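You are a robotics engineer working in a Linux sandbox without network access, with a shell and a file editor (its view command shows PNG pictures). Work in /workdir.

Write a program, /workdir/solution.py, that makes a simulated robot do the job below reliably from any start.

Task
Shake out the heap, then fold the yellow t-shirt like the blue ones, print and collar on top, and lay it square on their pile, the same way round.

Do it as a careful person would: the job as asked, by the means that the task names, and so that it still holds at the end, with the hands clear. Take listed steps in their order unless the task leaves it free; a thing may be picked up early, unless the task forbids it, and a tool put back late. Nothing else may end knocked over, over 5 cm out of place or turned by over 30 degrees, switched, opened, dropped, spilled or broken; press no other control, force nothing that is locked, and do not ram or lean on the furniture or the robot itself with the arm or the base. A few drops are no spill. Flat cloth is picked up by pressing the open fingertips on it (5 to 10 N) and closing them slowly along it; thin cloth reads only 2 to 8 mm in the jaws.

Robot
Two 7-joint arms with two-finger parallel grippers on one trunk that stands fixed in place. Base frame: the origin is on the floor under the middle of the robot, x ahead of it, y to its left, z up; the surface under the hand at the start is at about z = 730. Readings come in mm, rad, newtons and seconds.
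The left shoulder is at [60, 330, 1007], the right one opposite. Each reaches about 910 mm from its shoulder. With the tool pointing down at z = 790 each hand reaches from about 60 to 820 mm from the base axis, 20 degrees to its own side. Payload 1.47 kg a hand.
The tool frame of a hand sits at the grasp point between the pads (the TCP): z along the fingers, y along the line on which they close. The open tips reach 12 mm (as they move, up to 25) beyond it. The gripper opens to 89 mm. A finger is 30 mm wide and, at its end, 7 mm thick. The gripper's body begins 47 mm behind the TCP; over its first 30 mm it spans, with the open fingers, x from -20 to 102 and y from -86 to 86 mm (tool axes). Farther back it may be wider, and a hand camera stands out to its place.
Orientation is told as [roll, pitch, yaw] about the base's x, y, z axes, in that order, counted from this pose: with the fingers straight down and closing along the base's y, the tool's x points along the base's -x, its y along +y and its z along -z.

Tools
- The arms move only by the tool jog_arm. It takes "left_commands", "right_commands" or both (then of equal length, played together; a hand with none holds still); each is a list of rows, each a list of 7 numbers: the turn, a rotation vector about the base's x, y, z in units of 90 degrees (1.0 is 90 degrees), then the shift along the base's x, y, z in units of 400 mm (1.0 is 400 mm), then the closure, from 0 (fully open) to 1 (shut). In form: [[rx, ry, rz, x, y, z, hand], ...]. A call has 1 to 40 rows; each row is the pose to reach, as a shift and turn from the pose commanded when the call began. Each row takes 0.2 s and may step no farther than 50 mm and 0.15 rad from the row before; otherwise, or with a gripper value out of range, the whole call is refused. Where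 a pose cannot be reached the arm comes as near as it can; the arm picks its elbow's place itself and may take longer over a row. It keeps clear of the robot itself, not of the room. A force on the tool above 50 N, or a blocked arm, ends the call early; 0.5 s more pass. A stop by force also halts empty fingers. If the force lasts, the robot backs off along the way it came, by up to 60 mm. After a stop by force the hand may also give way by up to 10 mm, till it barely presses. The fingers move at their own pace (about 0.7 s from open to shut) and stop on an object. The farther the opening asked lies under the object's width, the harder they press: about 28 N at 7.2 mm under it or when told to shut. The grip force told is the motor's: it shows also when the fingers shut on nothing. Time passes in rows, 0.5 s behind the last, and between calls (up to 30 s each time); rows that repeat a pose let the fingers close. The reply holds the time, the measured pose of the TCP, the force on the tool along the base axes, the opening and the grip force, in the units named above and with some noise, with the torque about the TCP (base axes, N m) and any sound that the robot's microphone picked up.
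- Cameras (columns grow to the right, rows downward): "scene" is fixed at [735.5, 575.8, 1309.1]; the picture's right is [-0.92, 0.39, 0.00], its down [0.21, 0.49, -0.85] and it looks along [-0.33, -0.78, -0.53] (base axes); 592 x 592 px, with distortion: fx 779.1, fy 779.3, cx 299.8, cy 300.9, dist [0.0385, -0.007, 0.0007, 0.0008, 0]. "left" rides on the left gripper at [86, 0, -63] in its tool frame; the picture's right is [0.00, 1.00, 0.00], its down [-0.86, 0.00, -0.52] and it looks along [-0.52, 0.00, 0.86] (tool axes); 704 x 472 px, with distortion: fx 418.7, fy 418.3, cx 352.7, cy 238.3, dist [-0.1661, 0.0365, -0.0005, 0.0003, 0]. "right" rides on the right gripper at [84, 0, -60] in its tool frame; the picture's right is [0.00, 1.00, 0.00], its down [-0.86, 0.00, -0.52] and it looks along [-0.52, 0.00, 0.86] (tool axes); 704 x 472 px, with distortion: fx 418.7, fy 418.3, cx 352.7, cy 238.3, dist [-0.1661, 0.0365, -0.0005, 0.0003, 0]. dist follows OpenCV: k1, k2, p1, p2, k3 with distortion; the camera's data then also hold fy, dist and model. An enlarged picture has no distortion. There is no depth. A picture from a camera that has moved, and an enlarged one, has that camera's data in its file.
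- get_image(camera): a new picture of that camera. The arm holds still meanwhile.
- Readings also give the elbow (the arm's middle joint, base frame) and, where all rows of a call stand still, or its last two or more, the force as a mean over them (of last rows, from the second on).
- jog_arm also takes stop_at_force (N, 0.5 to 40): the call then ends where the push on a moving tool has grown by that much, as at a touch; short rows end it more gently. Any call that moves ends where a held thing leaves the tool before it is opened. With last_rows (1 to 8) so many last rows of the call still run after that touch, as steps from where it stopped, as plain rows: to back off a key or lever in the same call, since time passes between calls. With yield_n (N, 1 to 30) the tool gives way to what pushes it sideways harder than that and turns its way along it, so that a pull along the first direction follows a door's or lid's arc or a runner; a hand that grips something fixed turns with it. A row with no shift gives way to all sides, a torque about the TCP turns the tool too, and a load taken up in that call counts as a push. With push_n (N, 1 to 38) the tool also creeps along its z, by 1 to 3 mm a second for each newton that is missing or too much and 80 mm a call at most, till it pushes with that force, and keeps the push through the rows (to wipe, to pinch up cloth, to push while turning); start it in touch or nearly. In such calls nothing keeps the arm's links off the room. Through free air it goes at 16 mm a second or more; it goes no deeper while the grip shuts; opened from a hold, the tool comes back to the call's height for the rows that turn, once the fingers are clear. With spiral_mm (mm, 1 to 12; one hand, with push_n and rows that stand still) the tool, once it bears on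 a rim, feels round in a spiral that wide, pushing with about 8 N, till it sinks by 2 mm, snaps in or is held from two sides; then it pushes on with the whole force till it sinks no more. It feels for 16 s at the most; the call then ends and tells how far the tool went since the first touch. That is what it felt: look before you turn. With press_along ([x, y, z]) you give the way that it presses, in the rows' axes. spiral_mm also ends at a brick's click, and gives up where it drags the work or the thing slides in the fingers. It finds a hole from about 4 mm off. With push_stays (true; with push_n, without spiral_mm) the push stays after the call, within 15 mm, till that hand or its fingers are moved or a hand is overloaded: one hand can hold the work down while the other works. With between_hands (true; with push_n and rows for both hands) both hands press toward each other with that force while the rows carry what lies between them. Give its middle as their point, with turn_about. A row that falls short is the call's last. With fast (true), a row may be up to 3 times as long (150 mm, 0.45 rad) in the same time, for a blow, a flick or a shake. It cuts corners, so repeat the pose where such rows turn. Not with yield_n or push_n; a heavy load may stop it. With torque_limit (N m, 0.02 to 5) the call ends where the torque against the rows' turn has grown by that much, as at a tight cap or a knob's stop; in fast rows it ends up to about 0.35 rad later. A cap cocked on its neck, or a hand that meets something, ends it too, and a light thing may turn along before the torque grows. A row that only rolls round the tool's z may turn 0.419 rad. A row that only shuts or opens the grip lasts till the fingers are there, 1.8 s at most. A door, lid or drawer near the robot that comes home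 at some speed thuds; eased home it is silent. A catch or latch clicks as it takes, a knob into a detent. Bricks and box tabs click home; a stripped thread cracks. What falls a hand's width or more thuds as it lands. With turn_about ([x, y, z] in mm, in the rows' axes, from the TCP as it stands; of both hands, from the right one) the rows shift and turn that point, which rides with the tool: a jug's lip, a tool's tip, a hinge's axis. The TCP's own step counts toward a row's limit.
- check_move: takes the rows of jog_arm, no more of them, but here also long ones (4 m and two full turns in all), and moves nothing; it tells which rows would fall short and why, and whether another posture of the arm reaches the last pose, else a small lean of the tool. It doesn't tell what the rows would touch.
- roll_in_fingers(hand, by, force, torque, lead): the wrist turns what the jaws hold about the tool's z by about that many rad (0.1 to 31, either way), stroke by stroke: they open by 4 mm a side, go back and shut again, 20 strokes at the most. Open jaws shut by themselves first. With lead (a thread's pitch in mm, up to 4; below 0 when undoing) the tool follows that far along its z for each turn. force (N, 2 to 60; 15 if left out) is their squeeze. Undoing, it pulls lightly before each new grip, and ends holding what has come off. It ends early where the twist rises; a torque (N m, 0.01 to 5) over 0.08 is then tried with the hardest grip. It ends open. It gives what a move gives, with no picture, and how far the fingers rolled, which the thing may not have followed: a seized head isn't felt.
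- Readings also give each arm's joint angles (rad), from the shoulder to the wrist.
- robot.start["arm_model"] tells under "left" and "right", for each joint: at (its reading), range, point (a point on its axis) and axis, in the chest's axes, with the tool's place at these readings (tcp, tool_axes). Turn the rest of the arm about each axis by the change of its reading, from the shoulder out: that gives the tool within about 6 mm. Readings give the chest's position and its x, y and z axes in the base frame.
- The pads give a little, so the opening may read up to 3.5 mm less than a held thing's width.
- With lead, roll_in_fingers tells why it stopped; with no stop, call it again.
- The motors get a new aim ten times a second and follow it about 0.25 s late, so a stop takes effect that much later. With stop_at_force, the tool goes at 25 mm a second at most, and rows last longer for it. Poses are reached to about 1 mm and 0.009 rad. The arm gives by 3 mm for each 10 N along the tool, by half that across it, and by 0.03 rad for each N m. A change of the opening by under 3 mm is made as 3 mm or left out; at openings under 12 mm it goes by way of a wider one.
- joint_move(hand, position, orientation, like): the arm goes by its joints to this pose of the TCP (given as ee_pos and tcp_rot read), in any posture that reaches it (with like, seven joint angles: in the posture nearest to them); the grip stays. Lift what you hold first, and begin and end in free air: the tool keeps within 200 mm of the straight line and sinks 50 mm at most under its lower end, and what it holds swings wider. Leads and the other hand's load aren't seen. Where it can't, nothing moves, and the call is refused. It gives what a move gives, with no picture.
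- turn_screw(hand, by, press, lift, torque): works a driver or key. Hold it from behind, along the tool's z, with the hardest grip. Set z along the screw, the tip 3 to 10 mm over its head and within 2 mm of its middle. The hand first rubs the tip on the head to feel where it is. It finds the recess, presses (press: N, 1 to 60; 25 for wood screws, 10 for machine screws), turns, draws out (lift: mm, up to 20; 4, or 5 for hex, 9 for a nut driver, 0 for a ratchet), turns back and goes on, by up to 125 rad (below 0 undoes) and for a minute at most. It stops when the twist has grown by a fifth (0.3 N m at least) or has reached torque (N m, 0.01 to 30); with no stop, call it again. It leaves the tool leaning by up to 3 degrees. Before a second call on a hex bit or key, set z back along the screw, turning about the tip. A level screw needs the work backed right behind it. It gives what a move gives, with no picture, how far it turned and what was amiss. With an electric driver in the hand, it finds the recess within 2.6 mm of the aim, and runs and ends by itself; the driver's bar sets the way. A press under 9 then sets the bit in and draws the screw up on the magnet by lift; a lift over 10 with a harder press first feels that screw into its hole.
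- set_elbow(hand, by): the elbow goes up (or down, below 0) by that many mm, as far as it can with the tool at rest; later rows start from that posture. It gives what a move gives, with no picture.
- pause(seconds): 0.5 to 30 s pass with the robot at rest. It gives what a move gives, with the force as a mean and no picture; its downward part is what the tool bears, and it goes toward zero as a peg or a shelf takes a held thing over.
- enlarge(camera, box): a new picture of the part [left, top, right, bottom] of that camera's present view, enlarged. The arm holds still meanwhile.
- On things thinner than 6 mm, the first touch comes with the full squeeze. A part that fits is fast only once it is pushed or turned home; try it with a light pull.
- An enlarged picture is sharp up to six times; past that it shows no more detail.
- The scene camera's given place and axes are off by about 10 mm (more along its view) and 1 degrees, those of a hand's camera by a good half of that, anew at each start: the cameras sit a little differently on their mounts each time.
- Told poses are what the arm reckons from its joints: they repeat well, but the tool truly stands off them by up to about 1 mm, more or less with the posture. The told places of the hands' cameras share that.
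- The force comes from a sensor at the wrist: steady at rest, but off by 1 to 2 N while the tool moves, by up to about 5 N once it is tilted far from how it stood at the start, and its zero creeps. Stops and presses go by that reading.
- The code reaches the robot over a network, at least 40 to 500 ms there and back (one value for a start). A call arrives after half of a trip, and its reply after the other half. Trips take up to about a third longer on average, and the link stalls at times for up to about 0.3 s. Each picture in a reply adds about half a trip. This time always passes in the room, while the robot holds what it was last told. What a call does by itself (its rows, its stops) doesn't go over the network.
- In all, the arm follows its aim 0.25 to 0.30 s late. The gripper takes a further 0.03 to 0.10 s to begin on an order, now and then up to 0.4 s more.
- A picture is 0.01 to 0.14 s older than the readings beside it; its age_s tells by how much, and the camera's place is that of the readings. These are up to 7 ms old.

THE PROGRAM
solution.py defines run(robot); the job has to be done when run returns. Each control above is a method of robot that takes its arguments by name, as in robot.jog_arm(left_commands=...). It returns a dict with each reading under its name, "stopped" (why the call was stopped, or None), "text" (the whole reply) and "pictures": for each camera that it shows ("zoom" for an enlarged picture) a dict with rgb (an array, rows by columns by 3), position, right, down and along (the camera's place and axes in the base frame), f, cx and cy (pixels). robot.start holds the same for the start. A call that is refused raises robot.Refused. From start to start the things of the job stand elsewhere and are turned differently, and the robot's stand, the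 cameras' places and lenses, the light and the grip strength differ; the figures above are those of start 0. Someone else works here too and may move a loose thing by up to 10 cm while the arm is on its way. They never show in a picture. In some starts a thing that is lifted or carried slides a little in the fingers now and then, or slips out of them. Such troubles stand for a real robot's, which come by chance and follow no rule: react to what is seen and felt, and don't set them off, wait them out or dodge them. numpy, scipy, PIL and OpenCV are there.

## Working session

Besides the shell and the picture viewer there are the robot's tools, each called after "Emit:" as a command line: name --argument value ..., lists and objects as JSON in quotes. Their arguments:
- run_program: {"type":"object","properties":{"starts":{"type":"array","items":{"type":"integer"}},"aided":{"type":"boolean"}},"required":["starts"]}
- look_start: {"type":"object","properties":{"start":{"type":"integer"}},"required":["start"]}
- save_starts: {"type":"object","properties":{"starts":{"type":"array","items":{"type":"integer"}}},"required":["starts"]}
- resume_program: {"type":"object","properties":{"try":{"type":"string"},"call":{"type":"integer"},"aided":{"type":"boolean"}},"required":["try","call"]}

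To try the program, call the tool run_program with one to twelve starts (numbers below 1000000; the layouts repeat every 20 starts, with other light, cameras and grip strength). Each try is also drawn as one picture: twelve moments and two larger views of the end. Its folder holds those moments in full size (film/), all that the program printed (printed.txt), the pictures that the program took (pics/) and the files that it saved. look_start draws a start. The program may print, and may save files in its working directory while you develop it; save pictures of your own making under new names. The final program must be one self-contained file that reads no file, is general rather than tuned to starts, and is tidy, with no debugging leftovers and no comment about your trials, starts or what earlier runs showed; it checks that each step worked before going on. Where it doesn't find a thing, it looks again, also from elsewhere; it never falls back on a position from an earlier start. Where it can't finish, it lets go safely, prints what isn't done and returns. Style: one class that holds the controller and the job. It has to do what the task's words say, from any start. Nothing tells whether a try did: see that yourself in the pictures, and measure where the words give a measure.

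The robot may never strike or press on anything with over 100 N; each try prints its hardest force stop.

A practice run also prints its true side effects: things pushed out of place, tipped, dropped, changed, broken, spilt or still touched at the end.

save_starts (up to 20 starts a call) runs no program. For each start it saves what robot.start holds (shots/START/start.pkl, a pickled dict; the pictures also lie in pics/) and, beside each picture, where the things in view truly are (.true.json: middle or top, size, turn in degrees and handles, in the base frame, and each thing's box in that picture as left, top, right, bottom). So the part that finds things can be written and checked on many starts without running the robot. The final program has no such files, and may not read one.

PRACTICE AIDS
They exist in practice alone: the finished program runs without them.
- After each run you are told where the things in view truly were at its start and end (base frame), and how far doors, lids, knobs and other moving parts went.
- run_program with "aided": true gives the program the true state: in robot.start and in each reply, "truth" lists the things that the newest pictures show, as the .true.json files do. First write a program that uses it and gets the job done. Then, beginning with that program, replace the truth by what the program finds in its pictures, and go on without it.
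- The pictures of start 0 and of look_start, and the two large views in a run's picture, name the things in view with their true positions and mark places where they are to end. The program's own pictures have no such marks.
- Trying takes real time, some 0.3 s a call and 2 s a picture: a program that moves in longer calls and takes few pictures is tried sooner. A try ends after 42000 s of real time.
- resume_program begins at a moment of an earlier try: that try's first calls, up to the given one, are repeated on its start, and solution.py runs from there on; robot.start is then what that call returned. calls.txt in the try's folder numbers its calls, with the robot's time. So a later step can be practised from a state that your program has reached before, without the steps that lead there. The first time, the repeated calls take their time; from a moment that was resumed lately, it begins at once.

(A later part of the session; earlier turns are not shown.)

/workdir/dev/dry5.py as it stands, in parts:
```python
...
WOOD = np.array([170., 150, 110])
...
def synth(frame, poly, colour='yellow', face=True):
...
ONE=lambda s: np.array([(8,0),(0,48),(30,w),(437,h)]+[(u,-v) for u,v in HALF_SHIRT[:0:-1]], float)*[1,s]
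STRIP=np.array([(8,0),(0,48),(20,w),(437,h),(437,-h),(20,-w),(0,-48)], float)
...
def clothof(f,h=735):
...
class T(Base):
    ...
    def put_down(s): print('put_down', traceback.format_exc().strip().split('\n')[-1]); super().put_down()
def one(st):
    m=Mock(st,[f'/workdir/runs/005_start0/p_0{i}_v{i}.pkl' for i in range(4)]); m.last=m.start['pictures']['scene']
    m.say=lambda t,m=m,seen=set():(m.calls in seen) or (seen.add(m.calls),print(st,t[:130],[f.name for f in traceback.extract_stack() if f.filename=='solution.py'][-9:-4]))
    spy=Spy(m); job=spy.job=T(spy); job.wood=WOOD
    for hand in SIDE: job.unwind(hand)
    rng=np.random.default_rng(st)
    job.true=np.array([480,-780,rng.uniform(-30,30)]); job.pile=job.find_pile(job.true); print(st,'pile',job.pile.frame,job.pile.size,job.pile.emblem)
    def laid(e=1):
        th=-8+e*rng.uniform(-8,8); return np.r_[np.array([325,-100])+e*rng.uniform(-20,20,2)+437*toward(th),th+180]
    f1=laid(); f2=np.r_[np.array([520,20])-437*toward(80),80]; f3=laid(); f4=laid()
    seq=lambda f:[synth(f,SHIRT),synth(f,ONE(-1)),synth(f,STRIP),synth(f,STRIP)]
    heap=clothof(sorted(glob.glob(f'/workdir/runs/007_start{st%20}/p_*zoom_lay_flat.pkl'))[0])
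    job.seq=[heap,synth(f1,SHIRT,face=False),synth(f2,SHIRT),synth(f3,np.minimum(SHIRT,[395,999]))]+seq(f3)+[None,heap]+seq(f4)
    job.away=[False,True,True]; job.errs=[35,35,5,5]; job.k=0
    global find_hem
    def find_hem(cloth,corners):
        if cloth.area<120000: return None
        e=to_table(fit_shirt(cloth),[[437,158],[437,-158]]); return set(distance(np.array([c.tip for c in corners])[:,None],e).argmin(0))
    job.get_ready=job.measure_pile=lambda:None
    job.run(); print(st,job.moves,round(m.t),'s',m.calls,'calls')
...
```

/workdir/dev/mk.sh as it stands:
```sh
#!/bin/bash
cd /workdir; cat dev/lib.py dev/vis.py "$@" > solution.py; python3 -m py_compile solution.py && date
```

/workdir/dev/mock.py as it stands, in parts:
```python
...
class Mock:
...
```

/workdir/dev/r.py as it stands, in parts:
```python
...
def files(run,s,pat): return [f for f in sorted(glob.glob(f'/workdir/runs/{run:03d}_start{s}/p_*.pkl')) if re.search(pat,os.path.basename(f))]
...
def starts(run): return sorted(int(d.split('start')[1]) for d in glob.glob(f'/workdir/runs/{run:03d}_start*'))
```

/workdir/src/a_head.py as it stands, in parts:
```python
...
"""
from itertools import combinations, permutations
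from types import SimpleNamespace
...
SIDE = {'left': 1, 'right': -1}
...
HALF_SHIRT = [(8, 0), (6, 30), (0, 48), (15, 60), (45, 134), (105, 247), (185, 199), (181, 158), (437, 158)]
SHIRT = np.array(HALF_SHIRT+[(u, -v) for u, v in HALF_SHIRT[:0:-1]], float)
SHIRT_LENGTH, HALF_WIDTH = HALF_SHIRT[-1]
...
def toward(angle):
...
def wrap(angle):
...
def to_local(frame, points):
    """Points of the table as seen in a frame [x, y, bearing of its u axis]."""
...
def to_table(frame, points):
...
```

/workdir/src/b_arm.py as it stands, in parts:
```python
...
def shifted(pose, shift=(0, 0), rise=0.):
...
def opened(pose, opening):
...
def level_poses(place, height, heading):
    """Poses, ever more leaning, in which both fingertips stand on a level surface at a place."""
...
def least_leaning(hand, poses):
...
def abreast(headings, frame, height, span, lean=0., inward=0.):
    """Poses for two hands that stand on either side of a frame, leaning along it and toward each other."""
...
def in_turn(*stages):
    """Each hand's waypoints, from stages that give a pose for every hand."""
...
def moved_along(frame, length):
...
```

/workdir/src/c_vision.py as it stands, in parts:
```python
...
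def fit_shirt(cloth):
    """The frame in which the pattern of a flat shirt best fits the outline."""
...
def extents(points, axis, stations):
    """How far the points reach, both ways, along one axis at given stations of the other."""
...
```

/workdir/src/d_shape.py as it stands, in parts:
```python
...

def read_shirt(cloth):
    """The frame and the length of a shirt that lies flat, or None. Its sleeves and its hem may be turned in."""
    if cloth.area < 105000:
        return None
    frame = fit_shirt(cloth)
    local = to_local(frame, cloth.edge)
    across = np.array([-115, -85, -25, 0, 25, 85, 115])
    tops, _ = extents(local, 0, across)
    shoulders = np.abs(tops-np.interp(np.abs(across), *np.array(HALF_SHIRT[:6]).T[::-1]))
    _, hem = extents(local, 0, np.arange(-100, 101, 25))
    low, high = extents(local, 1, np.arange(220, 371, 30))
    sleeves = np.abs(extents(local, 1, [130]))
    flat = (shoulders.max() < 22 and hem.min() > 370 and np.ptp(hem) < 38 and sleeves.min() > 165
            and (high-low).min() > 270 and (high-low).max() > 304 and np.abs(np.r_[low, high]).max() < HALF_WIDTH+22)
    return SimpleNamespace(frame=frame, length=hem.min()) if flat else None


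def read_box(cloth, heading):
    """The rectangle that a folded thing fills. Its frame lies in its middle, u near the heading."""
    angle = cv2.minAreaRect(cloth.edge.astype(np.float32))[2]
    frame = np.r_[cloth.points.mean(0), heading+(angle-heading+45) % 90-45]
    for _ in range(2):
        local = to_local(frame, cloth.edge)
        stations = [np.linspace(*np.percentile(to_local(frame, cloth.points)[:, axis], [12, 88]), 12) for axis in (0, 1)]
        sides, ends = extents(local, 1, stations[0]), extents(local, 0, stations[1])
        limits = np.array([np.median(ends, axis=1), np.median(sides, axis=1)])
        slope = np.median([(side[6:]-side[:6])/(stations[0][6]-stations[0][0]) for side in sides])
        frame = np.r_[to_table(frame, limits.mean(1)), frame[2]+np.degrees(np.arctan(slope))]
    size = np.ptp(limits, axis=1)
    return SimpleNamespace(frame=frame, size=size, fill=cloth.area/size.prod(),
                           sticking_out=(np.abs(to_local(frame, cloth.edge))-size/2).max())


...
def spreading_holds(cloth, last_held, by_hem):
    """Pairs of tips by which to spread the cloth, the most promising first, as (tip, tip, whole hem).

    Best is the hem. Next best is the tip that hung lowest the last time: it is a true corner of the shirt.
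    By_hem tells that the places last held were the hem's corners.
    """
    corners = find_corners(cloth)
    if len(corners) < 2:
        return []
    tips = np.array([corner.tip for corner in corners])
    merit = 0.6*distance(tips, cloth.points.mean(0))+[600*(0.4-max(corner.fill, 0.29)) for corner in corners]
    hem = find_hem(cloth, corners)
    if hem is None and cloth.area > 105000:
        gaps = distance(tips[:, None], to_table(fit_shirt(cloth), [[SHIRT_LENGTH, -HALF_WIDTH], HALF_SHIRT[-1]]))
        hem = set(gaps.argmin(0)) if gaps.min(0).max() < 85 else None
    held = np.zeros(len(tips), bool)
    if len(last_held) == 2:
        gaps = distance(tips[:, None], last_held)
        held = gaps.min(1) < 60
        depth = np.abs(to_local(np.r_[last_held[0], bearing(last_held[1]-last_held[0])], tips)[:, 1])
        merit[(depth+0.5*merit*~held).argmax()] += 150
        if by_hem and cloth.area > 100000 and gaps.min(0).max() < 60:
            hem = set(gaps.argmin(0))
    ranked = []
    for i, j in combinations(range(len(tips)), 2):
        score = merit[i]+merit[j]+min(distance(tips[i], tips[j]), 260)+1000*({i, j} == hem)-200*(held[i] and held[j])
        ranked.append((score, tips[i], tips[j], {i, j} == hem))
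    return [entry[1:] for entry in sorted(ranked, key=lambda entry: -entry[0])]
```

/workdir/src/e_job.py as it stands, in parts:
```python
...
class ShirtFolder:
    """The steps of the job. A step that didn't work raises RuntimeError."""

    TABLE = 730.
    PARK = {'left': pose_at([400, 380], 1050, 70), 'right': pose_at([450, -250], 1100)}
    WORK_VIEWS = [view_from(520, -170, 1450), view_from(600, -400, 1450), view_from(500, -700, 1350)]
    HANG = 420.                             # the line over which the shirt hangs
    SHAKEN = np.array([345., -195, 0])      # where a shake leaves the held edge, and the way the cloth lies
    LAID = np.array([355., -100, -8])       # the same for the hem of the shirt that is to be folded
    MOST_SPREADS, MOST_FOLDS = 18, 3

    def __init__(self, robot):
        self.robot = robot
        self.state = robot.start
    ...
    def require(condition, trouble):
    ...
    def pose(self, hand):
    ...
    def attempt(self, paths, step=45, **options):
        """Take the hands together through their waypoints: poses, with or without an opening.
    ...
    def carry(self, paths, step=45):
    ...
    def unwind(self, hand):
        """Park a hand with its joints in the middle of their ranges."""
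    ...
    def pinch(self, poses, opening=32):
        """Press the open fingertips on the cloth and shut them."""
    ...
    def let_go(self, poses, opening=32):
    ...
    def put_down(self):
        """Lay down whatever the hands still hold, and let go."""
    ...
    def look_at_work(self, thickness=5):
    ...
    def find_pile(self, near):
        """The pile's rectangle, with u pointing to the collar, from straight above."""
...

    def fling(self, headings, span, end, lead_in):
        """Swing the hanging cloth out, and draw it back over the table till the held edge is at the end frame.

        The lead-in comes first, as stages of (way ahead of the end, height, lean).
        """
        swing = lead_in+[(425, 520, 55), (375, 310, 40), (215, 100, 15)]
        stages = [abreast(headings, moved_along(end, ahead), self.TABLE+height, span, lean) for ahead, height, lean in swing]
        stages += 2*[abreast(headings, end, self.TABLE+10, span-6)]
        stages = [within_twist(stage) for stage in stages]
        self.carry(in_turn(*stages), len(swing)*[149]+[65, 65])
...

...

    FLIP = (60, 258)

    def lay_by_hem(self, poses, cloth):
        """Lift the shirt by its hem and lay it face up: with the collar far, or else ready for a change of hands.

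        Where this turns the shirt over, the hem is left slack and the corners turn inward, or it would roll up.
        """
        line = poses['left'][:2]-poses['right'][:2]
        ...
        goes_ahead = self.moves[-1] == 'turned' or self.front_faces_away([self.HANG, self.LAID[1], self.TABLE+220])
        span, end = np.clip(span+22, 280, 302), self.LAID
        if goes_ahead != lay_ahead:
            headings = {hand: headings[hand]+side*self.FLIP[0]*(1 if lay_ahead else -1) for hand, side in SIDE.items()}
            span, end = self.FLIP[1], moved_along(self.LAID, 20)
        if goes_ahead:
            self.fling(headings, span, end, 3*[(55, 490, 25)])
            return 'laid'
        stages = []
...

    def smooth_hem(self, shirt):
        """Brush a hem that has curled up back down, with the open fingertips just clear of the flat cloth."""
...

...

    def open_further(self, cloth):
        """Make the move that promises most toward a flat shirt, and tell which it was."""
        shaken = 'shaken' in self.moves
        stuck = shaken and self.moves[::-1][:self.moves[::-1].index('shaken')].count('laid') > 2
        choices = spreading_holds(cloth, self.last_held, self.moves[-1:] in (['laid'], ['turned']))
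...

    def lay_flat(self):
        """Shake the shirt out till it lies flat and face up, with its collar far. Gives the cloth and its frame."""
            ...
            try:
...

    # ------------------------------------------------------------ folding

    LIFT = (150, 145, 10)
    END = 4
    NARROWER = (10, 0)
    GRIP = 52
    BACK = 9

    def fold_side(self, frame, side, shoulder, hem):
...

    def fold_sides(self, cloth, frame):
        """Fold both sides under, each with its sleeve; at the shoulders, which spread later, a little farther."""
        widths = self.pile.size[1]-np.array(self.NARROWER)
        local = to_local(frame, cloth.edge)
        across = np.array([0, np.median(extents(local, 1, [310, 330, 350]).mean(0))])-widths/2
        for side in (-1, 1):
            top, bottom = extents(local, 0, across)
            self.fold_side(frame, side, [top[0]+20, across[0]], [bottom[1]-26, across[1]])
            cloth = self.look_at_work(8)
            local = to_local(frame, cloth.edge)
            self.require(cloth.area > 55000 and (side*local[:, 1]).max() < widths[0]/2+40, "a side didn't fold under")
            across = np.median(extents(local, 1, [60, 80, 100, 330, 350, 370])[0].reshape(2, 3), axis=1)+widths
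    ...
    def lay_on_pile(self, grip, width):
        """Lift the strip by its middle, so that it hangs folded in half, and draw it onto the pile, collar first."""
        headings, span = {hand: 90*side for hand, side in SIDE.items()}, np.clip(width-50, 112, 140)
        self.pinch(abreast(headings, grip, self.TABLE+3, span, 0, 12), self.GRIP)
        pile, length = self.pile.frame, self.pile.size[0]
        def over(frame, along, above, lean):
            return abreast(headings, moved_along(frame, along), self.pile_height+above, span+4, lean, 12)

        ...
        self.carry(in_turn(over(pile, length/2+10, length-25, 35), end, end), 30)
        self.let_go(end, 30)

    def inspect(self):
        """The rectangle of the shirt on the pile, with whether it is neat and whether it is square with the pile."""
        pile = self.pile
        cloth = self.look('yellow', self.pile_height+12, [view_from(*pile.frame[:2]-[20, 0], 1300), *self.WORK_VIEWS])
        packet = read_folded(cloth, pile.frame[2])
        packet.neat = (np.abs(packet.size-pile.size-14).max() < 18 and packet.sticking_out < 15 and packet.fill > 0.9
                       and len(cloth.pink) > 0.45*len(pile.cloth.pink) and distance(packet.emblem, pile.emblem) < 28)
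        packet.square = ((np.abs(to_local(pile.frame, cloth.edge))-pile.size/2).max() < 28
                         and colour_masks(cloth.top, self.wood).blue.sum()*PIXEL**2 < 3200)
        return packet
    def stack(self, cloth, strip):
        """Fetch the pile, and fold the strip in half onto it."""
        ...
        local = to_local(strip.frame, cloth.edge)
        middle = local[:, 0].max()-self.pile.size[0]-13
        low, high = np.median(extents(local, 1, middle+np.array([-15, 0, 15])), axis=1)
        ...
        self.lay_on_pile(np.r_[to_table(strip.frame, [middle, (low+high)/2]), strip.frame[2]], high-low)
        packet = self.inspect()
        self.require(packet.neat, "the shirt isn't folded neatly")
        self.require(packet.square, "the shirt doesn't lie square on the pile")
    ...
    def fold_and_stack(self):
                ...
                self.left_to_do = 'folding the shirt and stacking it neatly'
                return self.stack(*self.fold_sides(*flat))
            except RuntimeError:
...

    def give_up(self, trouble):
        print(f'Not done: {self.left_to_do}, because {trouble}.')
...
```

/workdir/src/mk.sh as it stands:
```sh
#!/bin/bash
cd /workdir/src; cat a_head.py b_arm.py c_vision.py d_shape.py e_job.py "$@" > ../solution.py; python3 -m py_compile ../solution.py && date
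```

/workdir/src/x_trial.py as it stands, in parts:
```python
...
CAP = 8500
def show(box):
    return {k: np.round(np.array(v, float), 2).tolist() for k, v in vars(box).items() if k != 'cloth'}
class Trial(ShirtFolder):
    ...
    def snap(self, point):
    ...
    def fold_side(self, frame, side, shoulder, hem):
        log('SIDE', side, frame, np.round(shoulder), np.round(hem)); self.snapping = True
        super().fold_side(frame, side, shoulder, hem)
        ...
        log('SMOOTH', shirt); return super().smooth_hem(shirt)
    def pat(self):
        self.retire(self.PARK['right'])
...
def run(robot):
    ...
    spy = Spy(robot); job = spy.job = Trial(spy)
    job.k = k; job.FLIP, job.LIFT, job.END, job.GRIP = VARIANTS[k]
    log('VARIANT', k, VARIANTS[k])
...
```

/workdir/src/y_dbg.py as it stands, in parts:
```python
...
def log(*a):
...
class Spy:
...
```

```bash
cd /workdir/src; python3 - <<'E'
s=open('a_head.py').read()
s=s.replace("from itertools import combinations, permutations","from itertools import combinations, permutations, takewhile")
open('a_head.py','w').write(s)

s=open('d_shape.py').read()
old=s[s.index("def read_shirt"):s.index("def read_box")]
new='''def read_shirt(cloth):
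    """The frame and the length of a shirt that lies flat, or None. Its sleeves and its hem may be turned in."""
    if cloth.area < 105000:
        return None
    frame = fit_shirt(cloth)
    local = to_local(frame, cloth.edge)
    across = np.array([-115, -85, -25, 0, 25, 85, 115])
    tops, _ = extents(local, 0, across)
    shoulders = np.abs(tops-np.interp(np.abs(across), *np.array(HALF_SHIRT[:6]).T[::-1]))
    _, hem = extents(local, 0, np.arange(-125, 126, 25))
    low, high = extents(local, 1, np.arange(220, 341, 30))
    sleeves = np.abs(extents(local, 1, [130]))
    flat = (shoulders.max() < 26 and hem.min() > 350 and sleeves.min() > 155
            and (high-low).min() > 270 and (high-low).max() > 294 and np.abs(np.r_[low, high]).max() < HALF_WIDTH+22)
    return SimpleNamespace(frame=frame, length=np.median(hem), shortest=hem.min()) if flat else None


'''
s=s.replace(old,new).replace("if by_hem and cloth.area > 100000 and","if by_hem and cloth.area > 85000 and")
open('d_shape.py','w').write(s)

s=open('e_job.py').read()
s=s.replace("MOST_SPREADS, MOST_FOLDS = 18, 3","MOST_SPREADS, MOST_FOLDS = 22, 3")
s=s.replace('''    def fling(self, headings, span, end, lead_in):
        """Swing the hanging cloth out, and draw it back over the table till the held edge is at the end frame.

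        The lead-in comes first, as stages of (way ahead of the end, height, lean).
        """
        swing = lead_in+[(425, 520, 55), (375, 310, 40), (215, 100, 15)]
        stages = [abreast(headings, moved_along(end, ahead), self.TABLE+height, span, lean) for ahead, height, lean in swing]
        stages += 2*[abreast(headings, end, self.TABLE+10, span-6)]
''','''    def fling(self, headings, span, end, lead_in, short=0):
        """Swing the hanging cloth out, and draw it back over the table to the end frame, or so far short of it.

        The lead-in comes first, as stages of (way ahead of the end, height, lean).
        """
        swing = lead_in+[(425, 520, 55), (375, 310, 40), (215, 100, 15)]
        stages = [abreast(headings, moved_along(end, ahead), self.TABLE+height, span, lean) for ahead, height, lean in swing]
        stages += 2*[abreast(headings, moved_along(end, short), self.TABLE+10, span-6)]
''')
s=s.replace("    FLIP = (60, 258)\n\n","    SHORT = 55\n\n")
s=s.replace('''        Where this turns the shirt over, the hem is left slack and the corners turn inward, or it would roll up.
''','''        Turning the shirt over curls its hem. It curls least if left slack, with the corners turned inward.
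''')
s=s.replace('''        span, end = np.clip(span+22, 280, 302), self.LAID
        if goes_ahead != lay_ahead:
            headings = {hand: headings[hand]+side*self.FLIP[0]*(1 if lay_ahead else -1) for hand, side in SIDE.items()}
            span, end = self.FLIP[1], moved_along(self.LAID, 20)
        if goes_ahead:
            self.fling(headings, span, end, 3*[(55, 490, 25)])
''','''        span, room_to_smooth = np.clip(span+22, 280, 302), 0
        if goes_ahead != lay_ahead:
            headings = {hand: headings[hand]+side*(45 if lay_ahead else -45) for hand, side in SIDE.items()}
            span, room_to_smooth = 260, self.SHORT
        if goes_ahead:
            self.fling(headings, span, self.LAID, 3*[(55, 490, 25)], room_to_smooth)
''')
old=s[s.index("    def smooth_hem"):s.index("    def open_further")]
new='''    SWEEP = [(-65, -1, 200, 0), (-15, -1, 200, 0), (10, 12, 200, -4), (55, 3, 200, -12)]

    def smooth_hem(self, shirt):
        """Turn a hem that has curled up back down, with the open fingertips just clear of the flat cloth."""
        stages = []
        for past, height, span, lean in self.SWEEP:
            frame = np.r_[to_table(shirt.frame, [shirt.length+past, 0]), wrap(shirt.frame[2]-180)]
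            frame = moved_along(frame, max(290-frame[0], 0))
            stages.append(abreast(dict.fromkeys(SIDE, 0), frame, self.TABLE+height, span, lean))
        self.move({hand: [opened(shifted(pose, rise=140), 70)]+2*[shifted(pose, rise=40)] for hand, pose in stages[0].items()}, 120)
        self.move(in_turn(stages[0], *stages), 20)
        self.move({hand: [shifted(pose, rise=85)] for hand, pose in stages[-1].items()})
        return 'smoothed'

    def draw_back(self, shirt, way):
        """Draw a flat shirt that hangs over the table's edge back onto it, by the shoulders."""
        heading = wrap(shirt.frame[2]-180)
        poses = {hand: least_leaning(hand, level_poses(to_table(shirt.frame, [52, -100*side]), self.TABLE, heading))
                 for hand, side in SIDE.items()}
        self.pinch(poses)
        stages = [{hand: shifted(pose, along*toward(heading), rise) for hand, pose in poses.items()}
                  for along, rise in ((25, 55), (way+25, 55), (way+5, 12), (way+5, 12))]
        self.carry(in_turn(*stages), 25)
        self.let_go(stages[-1])
        return 'drawn back'

    def count_since(self, move, earlier):
        """How often a move has been made since another one was."""
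        return list(takewhile(lambda made: made != earlier, reversed(self.moves))).count(move)

'''
s=s.replace(old,new)
s=s.replace("stuck = shaken and self.moves[::-1][:self.moves[::-1].index('shaken')].count('laid') > 2","stuck = self.count_since('laid', 'shaken') > 3")
old=s[s.index("    def lay_flat"):s.index("    # ------------------------------------------------------------ folding")]
new='''    def next_move(self, cloth):
        """The move that the cloth needs next, or None if the shirt lies ready to be folded."""
        shirt = read_shirt(cloth)
        if shirt and len(cloth.printed) > 60 and abs(wrap(shirt.frame[2]-180-self.LAID[2])) < 14:
            ahead, aside = to_local(self.LAID, to_table(shirt.frame, [SHIRT_LENGTH-20, 0]))
            if ahead < 50 and abs(aside) < 55:
                if ahead < -62 and self.count_since('drawn back', 'laid') < 2 and self.moves[-1:] != ['failed']:
                    return lambda: self.draw_back(shirt, -ahead)
                if shirt.shortest < SHIRT_LENGTH-18 and ahead > -50 and self.count_since('smoothed', 'laid') < 2:
                    return lambda: self.smooth_hem(shirt)
                if shirt.shortest > SHIRT_LENGTH-40 and ahead >= -62:
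                    return None
        return lambda: self.open_further(cloth)

    def lay_flat(self):
        """Shake the shirt out till it lies flat and face up, with its collar far. Gives the cloth as it lies then."""
        while True:
            cloth = self.look_at_work()
            move = self.next_move(cloth)
            if move is None:
                return cloth
            self.require(len(self.moves) < self.MOST_SPREADS, "the shirt doesn't come to lie flat")
            try:
                self.moves.append(move())
            except RuntimeError:
                self.moves.append('failed')
                self.put_down()

'''
s=s.replace(old,new)
s=s.replace('''    LIFT = (150, 145, 10)
    END = 4
    NARROWER = (10, 0)
    GRIP = 52
    BACK = 9
''','''    LIFT = (150, 140, 10)
    END = 10
    NARROWER = (24, 0)
    OFFSET = 4
    INSET = 20
    GRIP = 52
    BACK = 15
''')
s=s.replace('''    def fold_sides(self, cloth, frame):
        """Fold both sides under, each with its sleeve; at the shoulders, which spread later, a little farther."""
        widths = self.pile.size[1]-np.array(self.NARROWER)
        local = to_local(frame, cloth.edge)
        across = np.array([0, np.median(''','''    def fold_sides(self, cloth):
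        """Fold both sides under, each with its sleeve; at the shoulders, which spread later, a little farther."""
        frame, widths = fit_shirt(cloth), self.pile.size[1]-np.array(self.NARROWER)
        local = to_local(frame, cloth.edge)
        across = np.array([self.OFFSET, np.median(''')
s=s.replace("[top[0]+20, across[0]]","[top[0]+self.INSET, across[0]]")
s=s.replace("(side*local[:, 1]).max() < widths[0]/2+40","(side*local[:, 1]).max() < widths[1]/2+40")
s=s.replace("self.stack(*self.fold_sides(*flat))","self.stack(*self.fold_sides(flat))")
s=s.replace("middle = local[:, 0].max()-self.pile.size[0]-13","middle = local[:, 0].max()-self.pile.size[0]-16")
s=s.replace('''        self.let_go(end, 30)

''','''        self.let_go(end, 30)

    def pat_down(self):
        """Press the folded shirt lightly, at its fold and at its shoulders."""
        for along in (-75, 45):
            pats = abreast(self.FACING, moved_along(self.pile.frame, along), self.pile_height+5, 112, 12, 12)
            self.move({hand: [opened(shifted(pose, rise=80), 45), shifted(pose, rise=45)] for hand, pose in pats.items()})
            self.attempt(in_turn(pats), 20, stop_at_force=5)
            self.move({hand: [shifted(self.pose(hand), rise=70)] for hand in SIDE})

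''')
s=s.replace("headings, span = {hand: 90*side for hand, side in SIDE.items()}, np.clip(width-50, 112, 140)\n        self.pinch(abreast(headings,","span = np.clip(width-50, 112, 140)\n        self.pinch(abreast(self.FACING,")
s=s.replace("return abreast(headings, moved_along(frame, along), self.pile_height+above","return abreast(self.FACING, moved_along(frame, along), self.pile_height+above")
s=s.replace("    MOST_SPREADS, MOST_FOLDS","    FACING = {'left': 90, 'right': -90}     # headings with which the hands can work close together\n    MOST_SPREADS, MOST_FOLDS")
s=s.replace("        packet = self.inspect()\n","        self.pat_down()\n        packet = self.inspect()\n")
open('e_job.py','w').write(s)

s=open('x_trial.py').read()
s='''
SWEEPS = [[(-60, 6, 200, -18), (80, 4, 200, -18)],
          [(-65, -1, 200, 0), (-15, -1, 200, 0), (10, 12, 200, -4), (55, 3, 200, -12)],
          [(-65, -1, 170, 0), (0, -1, 205, 0), (65, 1, 240, -12)],
          [(-65, -1, 160, 0), (-15, -1, 190, 0), (10, 12, 210, -4), (55, 3, 250, -12)]]
VARIANTS = {  # start: sweep, short, narrower, offset, inset, end
    10: (0, 55, (24, 0), 4, 20, 10), 4: (0, 10, (30, 0), 5, 20, 10),
    11: (1, 55, (30, 0), 5, 28, 10), 7: (1, 55, (24, 0), 4, 20, 5),
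    18: (2, 55, (24, 0), 4, 28, 10), 1: (2, 55, (30, 0), 5, 20, 5),
    19: (3, 55, (36, 0), 5, 24, 10), 3: (3, 55, (24, 0), 4, 20, 10),
    14: (1, 55, (24, 0), 4, 20, 10), 9: (3, 55, (30, 0), 5, 28, 5),
    15: (1, 55, (30, 0), 5, 20, 10), 2: (3, 55, (24, 0), 4, 28, 10)}
CAP = 9000
'''+s[s.index("def show"):]
s=s.replace("""    def fold_sides(self, cloth, frame):
        cloth, strip = super().fold_sides(cloth, frame)""","""    def fold_sides(self, cloth):
        cloth, strip = super().fold_sides(cloth)""")
s=s[:s.index("    def pat(self)")]+'''    def draw_back(self, shirt, way):
        log('DRAW', shirt, way); return super().draw_back(shirt, way)
    def inspect(self):
        packet = super().inspect(); log('PLACED', show(packet), len(packet.cloth.pink), len(self.pile.cloth.pink))
        self.snap([*packet.frame[:2], 790])
        return packet
'''+s[s.index("    def give_up"):]
s=s.replace("job.k = k; job.FLIP, job.LIFT, job.END, job.GRIP = VARIANTS[k]","job.k = k; sweep, job.SHORT, job.NARROWER, job.OFFSET, job.INSET, job.END = VARIANTS[k]; job.SWEEP = SWEEPS[sweep]")
s=s.replace("; self.snapping = True","")
open('x_trial.py','w').write(s)

s=open('../dev/dry5.py').read()
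s=s.replace("f'/workdir/runs/007_start{st%20}/p_*zoom_lay_flat.pkl'","f'/workdir/runs/015_start{[3,0,12,5,1,4][st%6]}/p_*zoom_lay_flat.pkl'")
s=s.replace("def laid(e=1):","def laid(x=325,e=1):").replace("np.array([325,-100])+e*rng.uniform(-20,20,2)","np.array([x,-100])+e*rng.uniform(-1,1,2)*[3,25]")
s=s.replace("f3=laid(); f4=laid()","f3=laid(378); f4=laid(279); f5=laid(290); f6=laid(230)")
s=s.replace("synth(f3,np.minimum(SHIRT,[395,999]))]+seq(f3)","synth(f3,np.minimum(SHIRT,[395,999])),synth(f5,np.minimum(SHIRT,[415,999])),synth(f6,np.minimum(SHIRT,[380,999]))]+seq(f3)")
s=s.replace("job.errs=[35,35,5,5]; job.k=0","job.errs=[35,5]; job.k=0; job.SWEEP=SWEEPS[st%4] if 'SWEEPS' in globals() else None")
open('../dev/dry5.py','w').write(s)
E
./mk.sh y_dbg.py y_keys.py x_trial.py; cd ../dev; time python3 -u dry5.py 3 9 5 8 10 7 2>&1 | cut -c1-260 | tail -60
```

```text
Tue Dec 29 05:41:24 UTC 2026
3 pile [ 479.9 -780.1  -24.7] [216.  176.3] [-32.9  35.9]
9 pile [ 480.  -779.9   22.1] [216.1 176.9] [-33.1  34.9]
put_down NoneType: None
put_down NoneType: None
3 ['shaken', 'turned', 'laid', 'smoothed', 'smoothed', 'drawn back', 'shaken'] 313 s 134 calls
9 ['shaken', 'turned', 'laid', 'smoothed', 'smoothed', 'drawn back', 'shaken'] 313 s 134 calls
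5 pile [ 479.8 -780.1   18.2] [215.5 175.9] [-33.2  34.6]
8 pile [ 480.  -779.9  -10.3] [216.1 176.4] [-32.9  34.6]
8 MOCK call 46 row 5 arms near (np.float64(13.091237686085535), 'hand', 'fore') ['fold_sides', 'fold_side', 'fold_side', 'pinch', 'move']
8 MOCK call 51 row 0 arms near (np.float64(4.955819612378534), 'hand', 'fore') ['fold_and_stack', 'fold_sides', 'fold_sides', 'look_at_work', 'retire']
put_down NoneType: None
put_down NoneType: None
8 ['shaken', 'turned', 'laid', 'smoothed', 'smoothed', 'drawn back', 'shaken'] 317 s 134 calls
10 pile [ 479.9 -779.6   27.6] [215.5 176.2] [-32.4  34.9]
5 ['shaken', 'turned', 'laid', 'smoothed', 'smoothed', 'drawn back', 'shaken'] 316 s 134 calls
7 pile [ 480.2 -780.     7.3] [216.1 176.8] [-33.6  34.5]
put_down NoneType: None
put_down NoneType: None
10 ['shaken', 'turned', 'laid', 'smoothed', 'smoothed', 'drawn back', 'shaken'] 314 s 134 calls
7 ['shaken', 'turned', 'laid', 'smoothed', 'smoothed', 'drawn back', 'shaken'] 315 s 134 calls
real	0m22.804s
user	0m42.535s
sys	0m0.906s
```

```bash
cd /workdir/dev; cat > dry6.py <<'E'
src=open('/workdir/dev/dry5.py').read(); exec(src[:src.index('def one(st)')])
def one(a):
    x,y,th=a; out=[]
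    m=Mock(3,[f'/workdir/runs/005_start0/p_0{i}_v{i}.pkl' for i in range(4)]); m.last=m.start['pictures']['scene']
    m.say=lambda t: out.append(t[5:70])
    spy=Spy(m); job=spy.job=T(spy); job.wood=WOOD
    for hand in SIDE: job.unwind(hand)
    job.true=np.array([480,-780,0.]); job.pile=job.find_pile(job.true)
    f=np.r_[np.array([x,y])+437*toward(th),th+180]
    job.seq=[synth(f,SHIRT),synth(f,ONE(-1)),synth(f,STRIP)]
    try: job.fold_sides(job.look_at_work())
    except Exception as e: out.append(repr(e))
    return a,len(out),min([float(v) for v in re.findall(r'float64\((-?[\d.]+)',' '.join(out))],default=None),[o for o in out if 'near' not in o][:2]
from multiprocessing import Pool
for r in Pool(2).map(one,[(x,y,th) for x in (275,335,365,385) for y in (-150,-95,-50) for th in (-20,-8,4)]):
    if r[1]: print(r)
E
time python3 dry6.py; grep -n "arms near" -B8 mock.py | cut -c1-220
```

```text
((335, -150, 4), 1, 3.078912513339205, [])
((335, -95, 4), 1, 8.501533898900362, [])
((365, -150, 4), 2, -18.602373449017236, [])
((365, -95, 4), 2, -1.3064580660700642, [])
((365, -50, 4), 1, 9.950327774189276, [])
((385, -150, -8), 1, 7.834594140156412, [])
((385, -150, 4), 2, -25.361461503584053, [])
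((385, -95, 4), 2, -10.745720418863712, [])
((385, -50, 4), 1, 5.240097084709404, [])
51-                d=np.linalg.norm(c[i,3:6]-prev[3:6])*400; a=(Rot.from_rotvec(c[i,:3]*np.pi/2)*Rot.from_rotvec(prev[:3]*np.pi/2).inv()).magnitude()
52-                if d>50*(3 if fast else 1) or a>.15*(3 if fast else 1) or not 0<=c[i,6]<=1: raise Refused(f'row {i} {h} {d} {a} {c[i,6]}')
53-                p=base[h][0]+c[i,3:6]*400; R=Rot.from_rotvec(c[i,:3]*np.pi/2).as_matrix()@base[h][1]
54-                q0=s.q[h]; e=s.solve(h,p,R); s.cmd[h]=(p,R); s.g[h]=c[i,6]
55-                if e>4: s.say(f'MOCK call {s.calls} row {i} {h} short by {e:.0f} at {p.round()} q {s.q[h].round(1)}')
56-                low=min(min(a[2],b[2])-r for a,b,r,nm in s.links(h) if nm!='fingers')
57-                if low<733: s.say(f'MOCK call {s.calls} row {i} {h} body low {low:.0f}')
58-            gap=min((segdist(a,b,c,d)-r-t,n1,n2) for a,b,r,n1 in s.links('left') for c,d,t,n2 in s.links('right'))
59:            if gap[0]<15: s.say(f'MOCK call {s.calls} row {i} arms near {gap}')
real	0m15.258s
user	0m26.581s
sys	0m0.796s
```

```bash
cd /workdir/src; python3 - <<'E'
s=open('e_job.py').read()
s=s.replace("np.array([355., -100, -8]) ","np.array([355., -100, -10])")
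old=s[s.index("        if shirt and len(cloth.printed) > 60 and abs(wrap"):s.index("        return lambda: self.open_further(cloth)")]
new='''        if shirt and len(cloth.printed) > 60 and abs(wrap(shirt.frame[2]-180-self.LAID[2])) < 11.5:
            ahead, aside = to_local(self.LAID, to_table(shirt.frame, [SHIRT_LENGTH-20, 0]))
            may_retry = self.moves[-1:] != ['failed']
            if ahead < 70 and abs(aside) < 50:
                if ahead < -62 and self.count_since('drawn back', 'laid') < 2 and may_retry:
                    return lambda: self.draw_back(shirt, -ahead)
                if ((shirt.shortest < SHIRT_LENGTH-18 or ahead > 35) and ahead > -50
                        and self.count_since('smoothed', 'laid') < 2 and may_retry):
                    return lambda: self.smooth_hem(shirt)
                if shirt.shortest > SHIRT_LENGTH-40 and -62 <= ahead <= 35:
                    return None
'''
s=s.replace(old,new)
open('e_job.py','w').write(s)
s=open('../dev/dry5.py').read()
s=s.replace("th=-8+e*rng.uniform(-8,8)","th=-10+e*rng.uniform(-9,9)").replace("laid(378)","laid(365)")
open('../dev/dry5.py','w').write(s)
E
./mk.sh y_dbg.py y_keys.py x_trial.py; cd ../dev; python3 -u dry5.py 3 9 5 8 10 7 2>&1 | cut -c1-260 | tail -60; cat > t20.py <<'E'
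exec(open('/workdir/dev/r.py').read())
exec(open('/workdir/src/e_job.py').read())
from multiprocessing import Pool
class J(ShirtFolder):
    def __init__(s): s.moves=['shaken','laid']
    def draw_back(s,*a): return 'D'
    def smooth_hem(s,*a): return 'S'
    def open_further(s,*a): return '-'
def one(a):
    run,s=a; out=[]
    for k,f in enumerate(files(run,s,'zoom_lay_flat')):
        c=clothof(f)
        if c.area<100000 or len(c.printed)<60: continue
        m=J().next_move(c); sh=read_shirt(c); out.append(f"#{k}{m() if m else 'F'}"+(f'({sh.length:.0f},{sh.shortest:.0f})' if sh else ''))
    return f'{run} {s}: '+' '.join(out)
for o in Pool(2).map(one,[(int(r),s) for r in sys.argv[1:] for s in starts(int(r))]): print(o)
E
python3 t20.py 14 15
```

```text
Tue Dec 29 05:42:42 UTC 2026
3 pile [ 479.9 -780.1  -24.7] [216.  176.3] [-32.9  35.9]
9 pile [ 480.  -779.9   22.1] [216.1 176.9] [-33.1  34.9]
put_down NoneType: None
put_down NoneType: None
3 ['shaken', 'turned', 'laid', 'smoothed', 'smoothed', 'drawn back', 'shaken'] 315 s 134 calls
5 pile [ 479.8 -780.1   18.2] [215.5 175.9] [-33.2  34.6]
9 ['shaken', 'turned', 'laid', 'smoothed', 'smoothed', 'drawn back', 'shaken'] 314 s 134 calls
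8 pile [ 480.  -779.9  -10.3] [216.1 176.4] [-32.9  34.6]
8 MOCK call 51 row 0 arms near (np.float64(9.415093755947723), 'hand', 'fore') ['fold_and_stack', 'fold_sides', 'fold_sides', 'look_at_work', 'retire']
put_down NoneType: None
put_down NoneType: None
10 pile [ 479.9 -779.6   27.6] [215.5 176.2] [-32.4  34.9]
8 ['shaken', 'turned', 'laid', 'smoothed', 'smoothed', 'drawn back', 'shaken'] 317 s 134 calls
7 pile [ 480.2 -780.     7.3] [216.1 176.8] [-33.6  34.5]
put_down NoneType: None
put_down NoneType: None
10 ['shaken', 'turned', 'laid', 'smoothed', 'smoothed', 'drawn back', 'shaken'] 313 s 134 calls
multiprocessing.pool.RemoteTraceback: 
"""
Traceback (most recent call last):
  File "/workdir/dev/dry5.py", line 53, in one
    job.run(); print(st,job.moves,round(m.t),'s',m.calls,'calls')
    ~~~~~~~^^
  File "solution.py", line 1075, in run
  File "solution.py", line 1049, in fold_and_stack
  File "solution.py", line 879, in lay_flat
  File "solution.py", line 698, in look_at_work
  File "/workdir/dev/dry5.py", line 29, in look
    c=s.seq.pop(0)
IndexError: pop from empty list
"""

The above exception was the direct cause of the following exception:

Traceback (most recent call last):
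  File "/workdir/dev/dry5.py", line 55, in <module>
    Pool(2).map(one,list(map(int,sys.argv[1:])))
    ~~~~~~~~~~~^^^^^^^^^^^^^^^^^^^^^^^^^^^^^^^^^
IndexError: pop from empty listTraceback (most recent call last):
  File "/workdir/dev/t20.py", line 2, in <module>
    exec(open('/workdir/src/e_job.py').read())
    ~~~~^^^^^^^^^^^^^^^^^^^^^^^^^^^^^^^^^^^^^^
  File "<string>", line 4, in <module>
  File "<string>", line 8, in ShirtFolder
NameError: name 'pose_at' is not defined
```

```bash
cd /workdir/src; sed -i 's/ahead, aside = to_local(self.LAID, to_table(shirt.frame, \[SHIRT_LENGTH-20, 0\]))/ahead, aside = to_table(shirt.frame, [SHIRT_LENGTH-20, 0])-self.LAID[:2]/' e_job.py; ./mk.sh y_dbg.py y_keys.py x_trial.py; cd ../dev; sed -i "s#^exec(open('/workdir/src/e_job.py').read())#exec(open('/workdir/src/b_arm.py').read()); from itertools import takewhile; exec(open('/workdir/src/e_job.py').read())#" t20.py; python3 t20.py 14 15; python3 -u dry5.py 7 2 2>&1 | cut -c1-200 | tail
```

```text
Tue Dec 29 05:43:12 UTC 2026
14 1: #2S(408,398) #3S(398,379)
14 3: #2- #3S(392,391)
14 5: #2- #3- #4S(410,405)
14 7: #2- #3S(405,401) #4S(408,397)
14 8: #1- #2- #3F(436,435)
14 9: #2- #3F(436,433) #4F(434,432) #5F(433,433) #6-(428,427) #7F(434,433) #8F(431,429)
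14 23: #3S(392,381) #4F(434,429)
14 27: #2S(395,393)
14 29: #2- #3F(435,433)
14 37: #2- #4- #6- #7-
14 43: #2- #3S(402,397) #4S(418,415)
14 49: #2- #3F(427,425)
15 0: #5- #7S(407,394) #8F(421,420)
15 1: #2- #3S(415,397) #4D(379,373) #6- #7- #8S(425,417)
15 3: #2S(410,403) #3S(419,419)
15 4: #2S(406,395) #3F(417,416) #7S(409,397) #8F(420,418) #10S(405,397) #11D(419,412)
15 5: #2-(401,389) #3S(425,388) #4F(431,429)
15 6: #2S(435,409)
15 7: #2S(401,392) #3F(416,414) #9S(404,392) #10D(398,369) #11-(427,396)
15 12: #6- #7- #8F(430,429)
15 13: #2S(407,392) #3F(429,419)
15 16: #5-(436,432) #6F(437,435)
15 23: #2S(401,389) #3D(380,366) #6S(407,400) #7D(411,408) #9S(403,384) #10S(394,393) #11S(397,395) #12D(415,398)
15 27: #2- #3S(429,416)
2 pile [ 479.8 -779.9  -14.4] [215.3 176.6] [-33.4  35.2]
7 pile [ 480.2 -780.     7.3] [216.1 176.8] [-33.6  34.5]
put_down NoneType: None
put_down NoneType: None
7 ['shaken', 'turned', 'laid', 'smoothed', 'smoothed', 'drawn back', 'shaken'] 315 s 134 calls
2 ['shaken', 'turned', 'laid', 'smoothed', 'smoothed', 'drawn back', 'shaken'] 318 s 134 calls
```

Emit:
run_program --starts '[10,4,11,7,18,1,19,3,14,9,15,2]' --aided true

```text
start 10: the program ran to its end; ended at 204 s after 87 calls; force stops 0; side effects: none; picture: runs/016_start10/film.png
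truly, at the start (base frame, mm): yellow t-shirt middle [542.0, -161.0, 757.0], its own corners (two of the hem, then the upper outer ends) [[550.0, -154.0, 731.0], [492.0, -165.0, 731.0], [453.0, -171.0, 732.0], [632.0, -146.0, 731.0]], the middle of its top edge [445.0, -115.0, 733.0], 24% lying open
truly, at the end (base frame, mm): yellow t-shirt middle [582.0, -145.0, 738.0], its own corners (two of the hem, then the upper outer ends) [[362.0, -41.0, 732.0], [357.0, -199.0, 736.0], [707.0, -274.0, 748.0], [651.0, -129.0, 731.0]], the middle of its top edge [773.0, -141.0, 740.0], 65% lying open
Not done: folding the shirt and stacking it neatly, because a move was stopped.
['shaken', 'failed', 'shaken', 'laid', 'smoothed', 'drawn back']

start 4: the program ran to its end; ended at 302 s after 134 calls; force stops 0; side effects: none; picture: runs/016_start4/film.png
truly, at the start (base frame, mm): yellow t-shirt middle [523.0, -148.0, 757.0], its own corners (two of the hem, then the upper outer ends) [[517.0, -139.0, 731.0], [522.0, -197.0, 731.0], [523.0, -238.0, 732.0], [518.0, -56.0, 731.0]], the middle of its top edge [467.0, -239.0, 733.0], 24% lying open
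truly, at the end (base frame, mm): yellow t-shirt middle [524.0, -731.0, 797.0], its own corners (two of the hem, then the upper outer ends) [[559.0, -673.0, 794.0], [622.0, -783.0, 784.0], [579.0, -717.0, 808.0], [541.0, -650.0, 790.0]], the middle of its top edge [640.0, -678.0, 785.0], 30% lying open
Not done: folding the shirt and stacking it neatly, because the shirt isn't folded neatly.
['shaken', 'laid', 'turned', 'laid', 'smoothed']

start 11: the program ran to its end; ended at 216 s after 114 calls; force stops 0; side effects: none; picture: runs/016_start11/film.png
truly, at the start (base frame, mm): yellow t-shirt middle [509.0, -159.0, 757.0], its own corners (two of the hem, then the upper outer ends) [[498.0, -161.0, 731.0], [553.0, -182.0, 731.0], [590.0, -198.0, 732.0], [424.0, -124.0, 731.0]], the middle of its top edge [567.0, -250.0, 733.0], 24% lying open
truly, at the end (base frame, mm): yellow t-shirt middle [476.0, -783.0, 795.0], its own corners (two of the hem, then the upper outer ends) [[563.0, -740.0, 796.0], [562.0, -859.0, 785.0], [513.0, -790.0, 803.0], [515.0, -779.0, 801.0]], the middle of its top edge [583.0, -786.0, 784.0], 28% lying open
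['shaken', 'laid', 'smoothed']

start 7: the program ran to its end; ended at 315 s after 139 calls; force stops 0; side effects: none; picture: runs/016_start7/film.png
truly, at the start (base frame, mm): yellow t-shirt middle [515.0, -151.0, 757.0], its own corners (two of the hem, then the upper outer ends) [[506.0, -146.0, 731.0], [537.0, -195.0, 731.0], [558.0, -230.0, 732.0], [468.0, -72.0, 731.0]], the middle of its top edge [508.0, -258.0, 733.0], 24% lying open
truly, at the end (base frame, mm): yellow t-shirt middle [507.0, -740.0, 795.0], its own corners (two of the hem, then the upper outer ends) [[604.0, -702.0, 794.0], [584.0, -810.0, 787.0], [563.0, -740.0, 795.0], [527.0, -737.0, 804.0]], the middle of its top edge [618.0, -746.0, 784.0], 29% lying open
['shaken', 'laid', 'laid', 'smoothed', 'drawn back', 'laid']

start 18: the program ran to its end; ended at 246 s after 121 calls; force stops 0; side effects: none; picture: runs/016_start18/film.png
truly, at the start (base frame, mm): yellow t-shirt middle [513.0, -153.0, 757.0], its own corners (two of the hem, then the upper outer ends) [[503.0, -149.0, 731.0], [542.0, -193.0, 731.0], [568.0, -224.0, 732.0], [454.0, -83.0, 731.0]], the middle of its top edge [523.0, -259.0, 733.0], 24% lying open
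truly, at the end (base frame, mm): yellow t-shirt middle [486.0, -828.0, 794.0], its own corners (two of the hem, then the upper outer ends) [[565.0, -739.0, 787.0], [590.0, -889.0, 790.0], [560.0, -829.0, 798.0], [533.0, -834.0, 787.0]], the middle of its top edge [590.0, -792.0, 784.0], 31% lying open
['shaken', 'laid', 'smoothed', 'drawn back']

start 1: the program ran to its end; ended at 314 s after 142 calls; force stops 0; side effects: none; picture: runs/016_start1/film.png
truly, at the start (base frame, mm): yellow t-shirt middle [538.0, -153.0, 757.0], its own corners (two of the hem, then the upper outer ends) [[542.0, -144.0, 731.0], [496.0, -181.0, 731.0], [465.0, -205.0, 732.0], [610.0, -97.0, 731.0]], the middle of its top edge [431.0, -160.0, 733.0], 25% lying open
truly, at the end (base frame, mm): yellow t-shirt middle [520.0, -753.0, 795.0], its own corners (two of the hem, then the upper outer ends) [[587.0, -669.0, 791.0], [618.0, -759.0, 787.0], [551.0, -685.0, 800.0], [584.0, -756.0, 799.0]], the middle of its top edge [619.0, -707.0, 784.0], 29% lying open
Not done: folding the shirt and stacking it neatly, because the shirt isn't folded neatly.
['shaken', 'laid', 'laid', 'smoothed', 'drawn back', 'laid']

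start 19: the program ran to its end; ended at 292 s after 127 calls; force stops 0; side effects: none; picture: runs/016_start19/film.png
truly, at the start (base frame, mm): yellow t-shirt middle [539.0, -154.0, 757.0], its own corners (two of the hem, then the upper outer ends) [[543.0, -145.0, 731.0], [495.0, -178.0, 731.0], [462.0, -200.0, 732.0], [615.0, -104.0, 731.0]], the middle of its top edge [431.0, -152.0, 733.0], 24% lying open
truly, at the end (base frame, mm): yellow t-shirt middle [463.0, -712.0, 798.0], its own corners (two of the hem, then the upper outer ends) [[521.0, -626.0, 784.0], [533.0, -747.0, 785.0], [519.0, -685.0, 802.0], [494.0, -688.0, 814.0]], the middle of its top edge [570.0, -692.0, 784.0], 30% lying open
['shaken', 'laid', 'smoothed', 'drawn back', 'smoothed']

start 3: the program ran to its end; ended at 235 s after 111 calls; force stops 0; side effects: none; picture: runs/016_start3/film.png
truly, at the start (base frame, mm): yellow t-shirt middle [516.0, -151.0, 757.0], its own corners (two of the hem, then the upper outer ends) [[506.0, -145.0, 731.0], [537.0, -195.0, 731.0], [557.0, -230.0, 732.0], [469.0, -71.0, 731.0]], the middle of its top edge [507.0, -258.0, 733.0], 24% lying open
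truly, at the end (base frame, mm): yellow t-shirt middle [487.0, -712.0, 795.0], its own corners (two of the hem, then the upper outer ends) [[577.0, -688.0, 788.0], [560.0, -812.0, 791.0], [537.0, -683.0, 798.0], [551.0, -719.0, 803.0]], the middle of its top edge [592.0, -735.0, 784.0], 29% lying open
Not done: folding the shirt and stacking it neatly, because the shirt doesn't lie square on the pile.
['shaken', 'laid', 'smoothed']

start 14: the program ran to its end; ended at 320 s after 139 calls; force stops 0; side effects: none; picture: runs/016_start14/film.png
truly, at the start (base frame, mm): yellow t-shirt middle [532.0, -181.0, 757.0], its own corners (two of the hem, then the upper outer ends) [[540.0, -188.0, 731.0], [519.0, -133.0, 731.0], [506.0, -95.0, 732.0], [563.0, -267.0, 731.0]], the middle of its top edge [560.0, -77.0, 733.0], 24% lying open
truly, at the end (base frame, mm): yellow t-shirt middle [500.0, -825.0, 794.0], its own corners (two of the hem, then the upper outer ends) [[574.0, -721.0, 785.0], [619.0, -912.0, 769.0], [573.0, -821.0, 787.0], [532.0, -818.0, 796.0]], the middle of its top edge [599.0, -762.0, 784.0], 32% lying open
Not done: folding the shirt and stacking it neatly, because the shirt isn't folded neatly.
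['shaken', 'turned', 'laid', 'smoothed', 'drawn back', 'laid']

start 9: the program ran to its end; ended at 286 s after 117 calls; force stops 0; side effects: none; picture: runs/016_start9/film.png
truly, at the start (base frame, mm): yellow t-shirt middle [515.0, -178.0, 757.0], its own corners (two of the hem, then the upper outer ends) [[513.0, -189.0, 731.0], [550.0, -143.0, 731.0], [576.0, -113.0, 732.0], [456.0, -249.0, 731.0]], the middle of its top edge [619.0, -151.0, 733.0], 24% lying open
truly, at the end (base frame, mm): yellow t-shirt middle [498.0, -855.0, 794.0], its own corners (two of the hem, then the upper outer ends) [[582.0, -759.0, 785.0], [593.0, -933.0, 785.0], [555.0, -861.0, 787.0], [549.0, -844.0, 800.0]], the middle of its top edge [606.0, -832.0, 784.0], 30% lying open
['shaken', 'turned', 'laid']

start 15: the program ran to its end; ended at 241 s after 115 calls; force stops 0; side effects: none; picture: runs/016_start15/film.png
truly, at the start (base frame, mm): yellow t-shirt middle [518.0, -173.0, 758.0], its own corners (two of the hem, then the upper outer ends) [[482.0, -228.0, 732.0], [573.0, -227.0, 732.0], [608.0, -206.0, 731.0], [426.0, -190.0, 731.0]], the middle of its top edge [569.0, -85.0, 732.0], 20% lying open
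truly, at the end (base frame, mm): yellow t-shirt middle [451.0, -754.0, 795.0], its own corners (two of the hem, then the upper outer ends) [[560.0, -709.0, 786.0], [522.0, -878.0, 794.0], [488.0, -734.0, 793.0], [481.0, -780.0, 787.0]], the middle of its top edge [566.0, -766.0, 784.0], 30% lying open
['shaken', 'turned', 'laid']

start 2: the program ran to its end; ended at 351 s after 154 calls; force stops 0; side effects: none; picture: runs/016_start2/film.png
truly, at the start (base frame, mm): yellow t-shirt middle [515.0, -162.0, 758.0], its own corners (two of the hem, then the upper outer ends) [[449.0, -156.0, 732.0], [493.0, -236.0, 732.0], [527.0, -258.0, 731.0], [457.0, -89.0, 731.0]], the middle of its top edge [616.0, -166.0, 732.0], 20% lying open
truly, at the end (base frame, mm): yellow t-shirt middle [501.0, -750.0, 795.0], its own corners (two of the hem, then the upper outer ends) [[600.0, -695.0, 787.0], [570.0, -796.0, 784.0], [557.0, -715.0, 795.0], [552.0, -770.0, 790.0]], the middle of its top edge [613.0, -751.0, 784.0], 28% lying open
['shaken', 'shaken', 'shaken', 'shaken', 'shaken', 'laid', 'smoothed']
```

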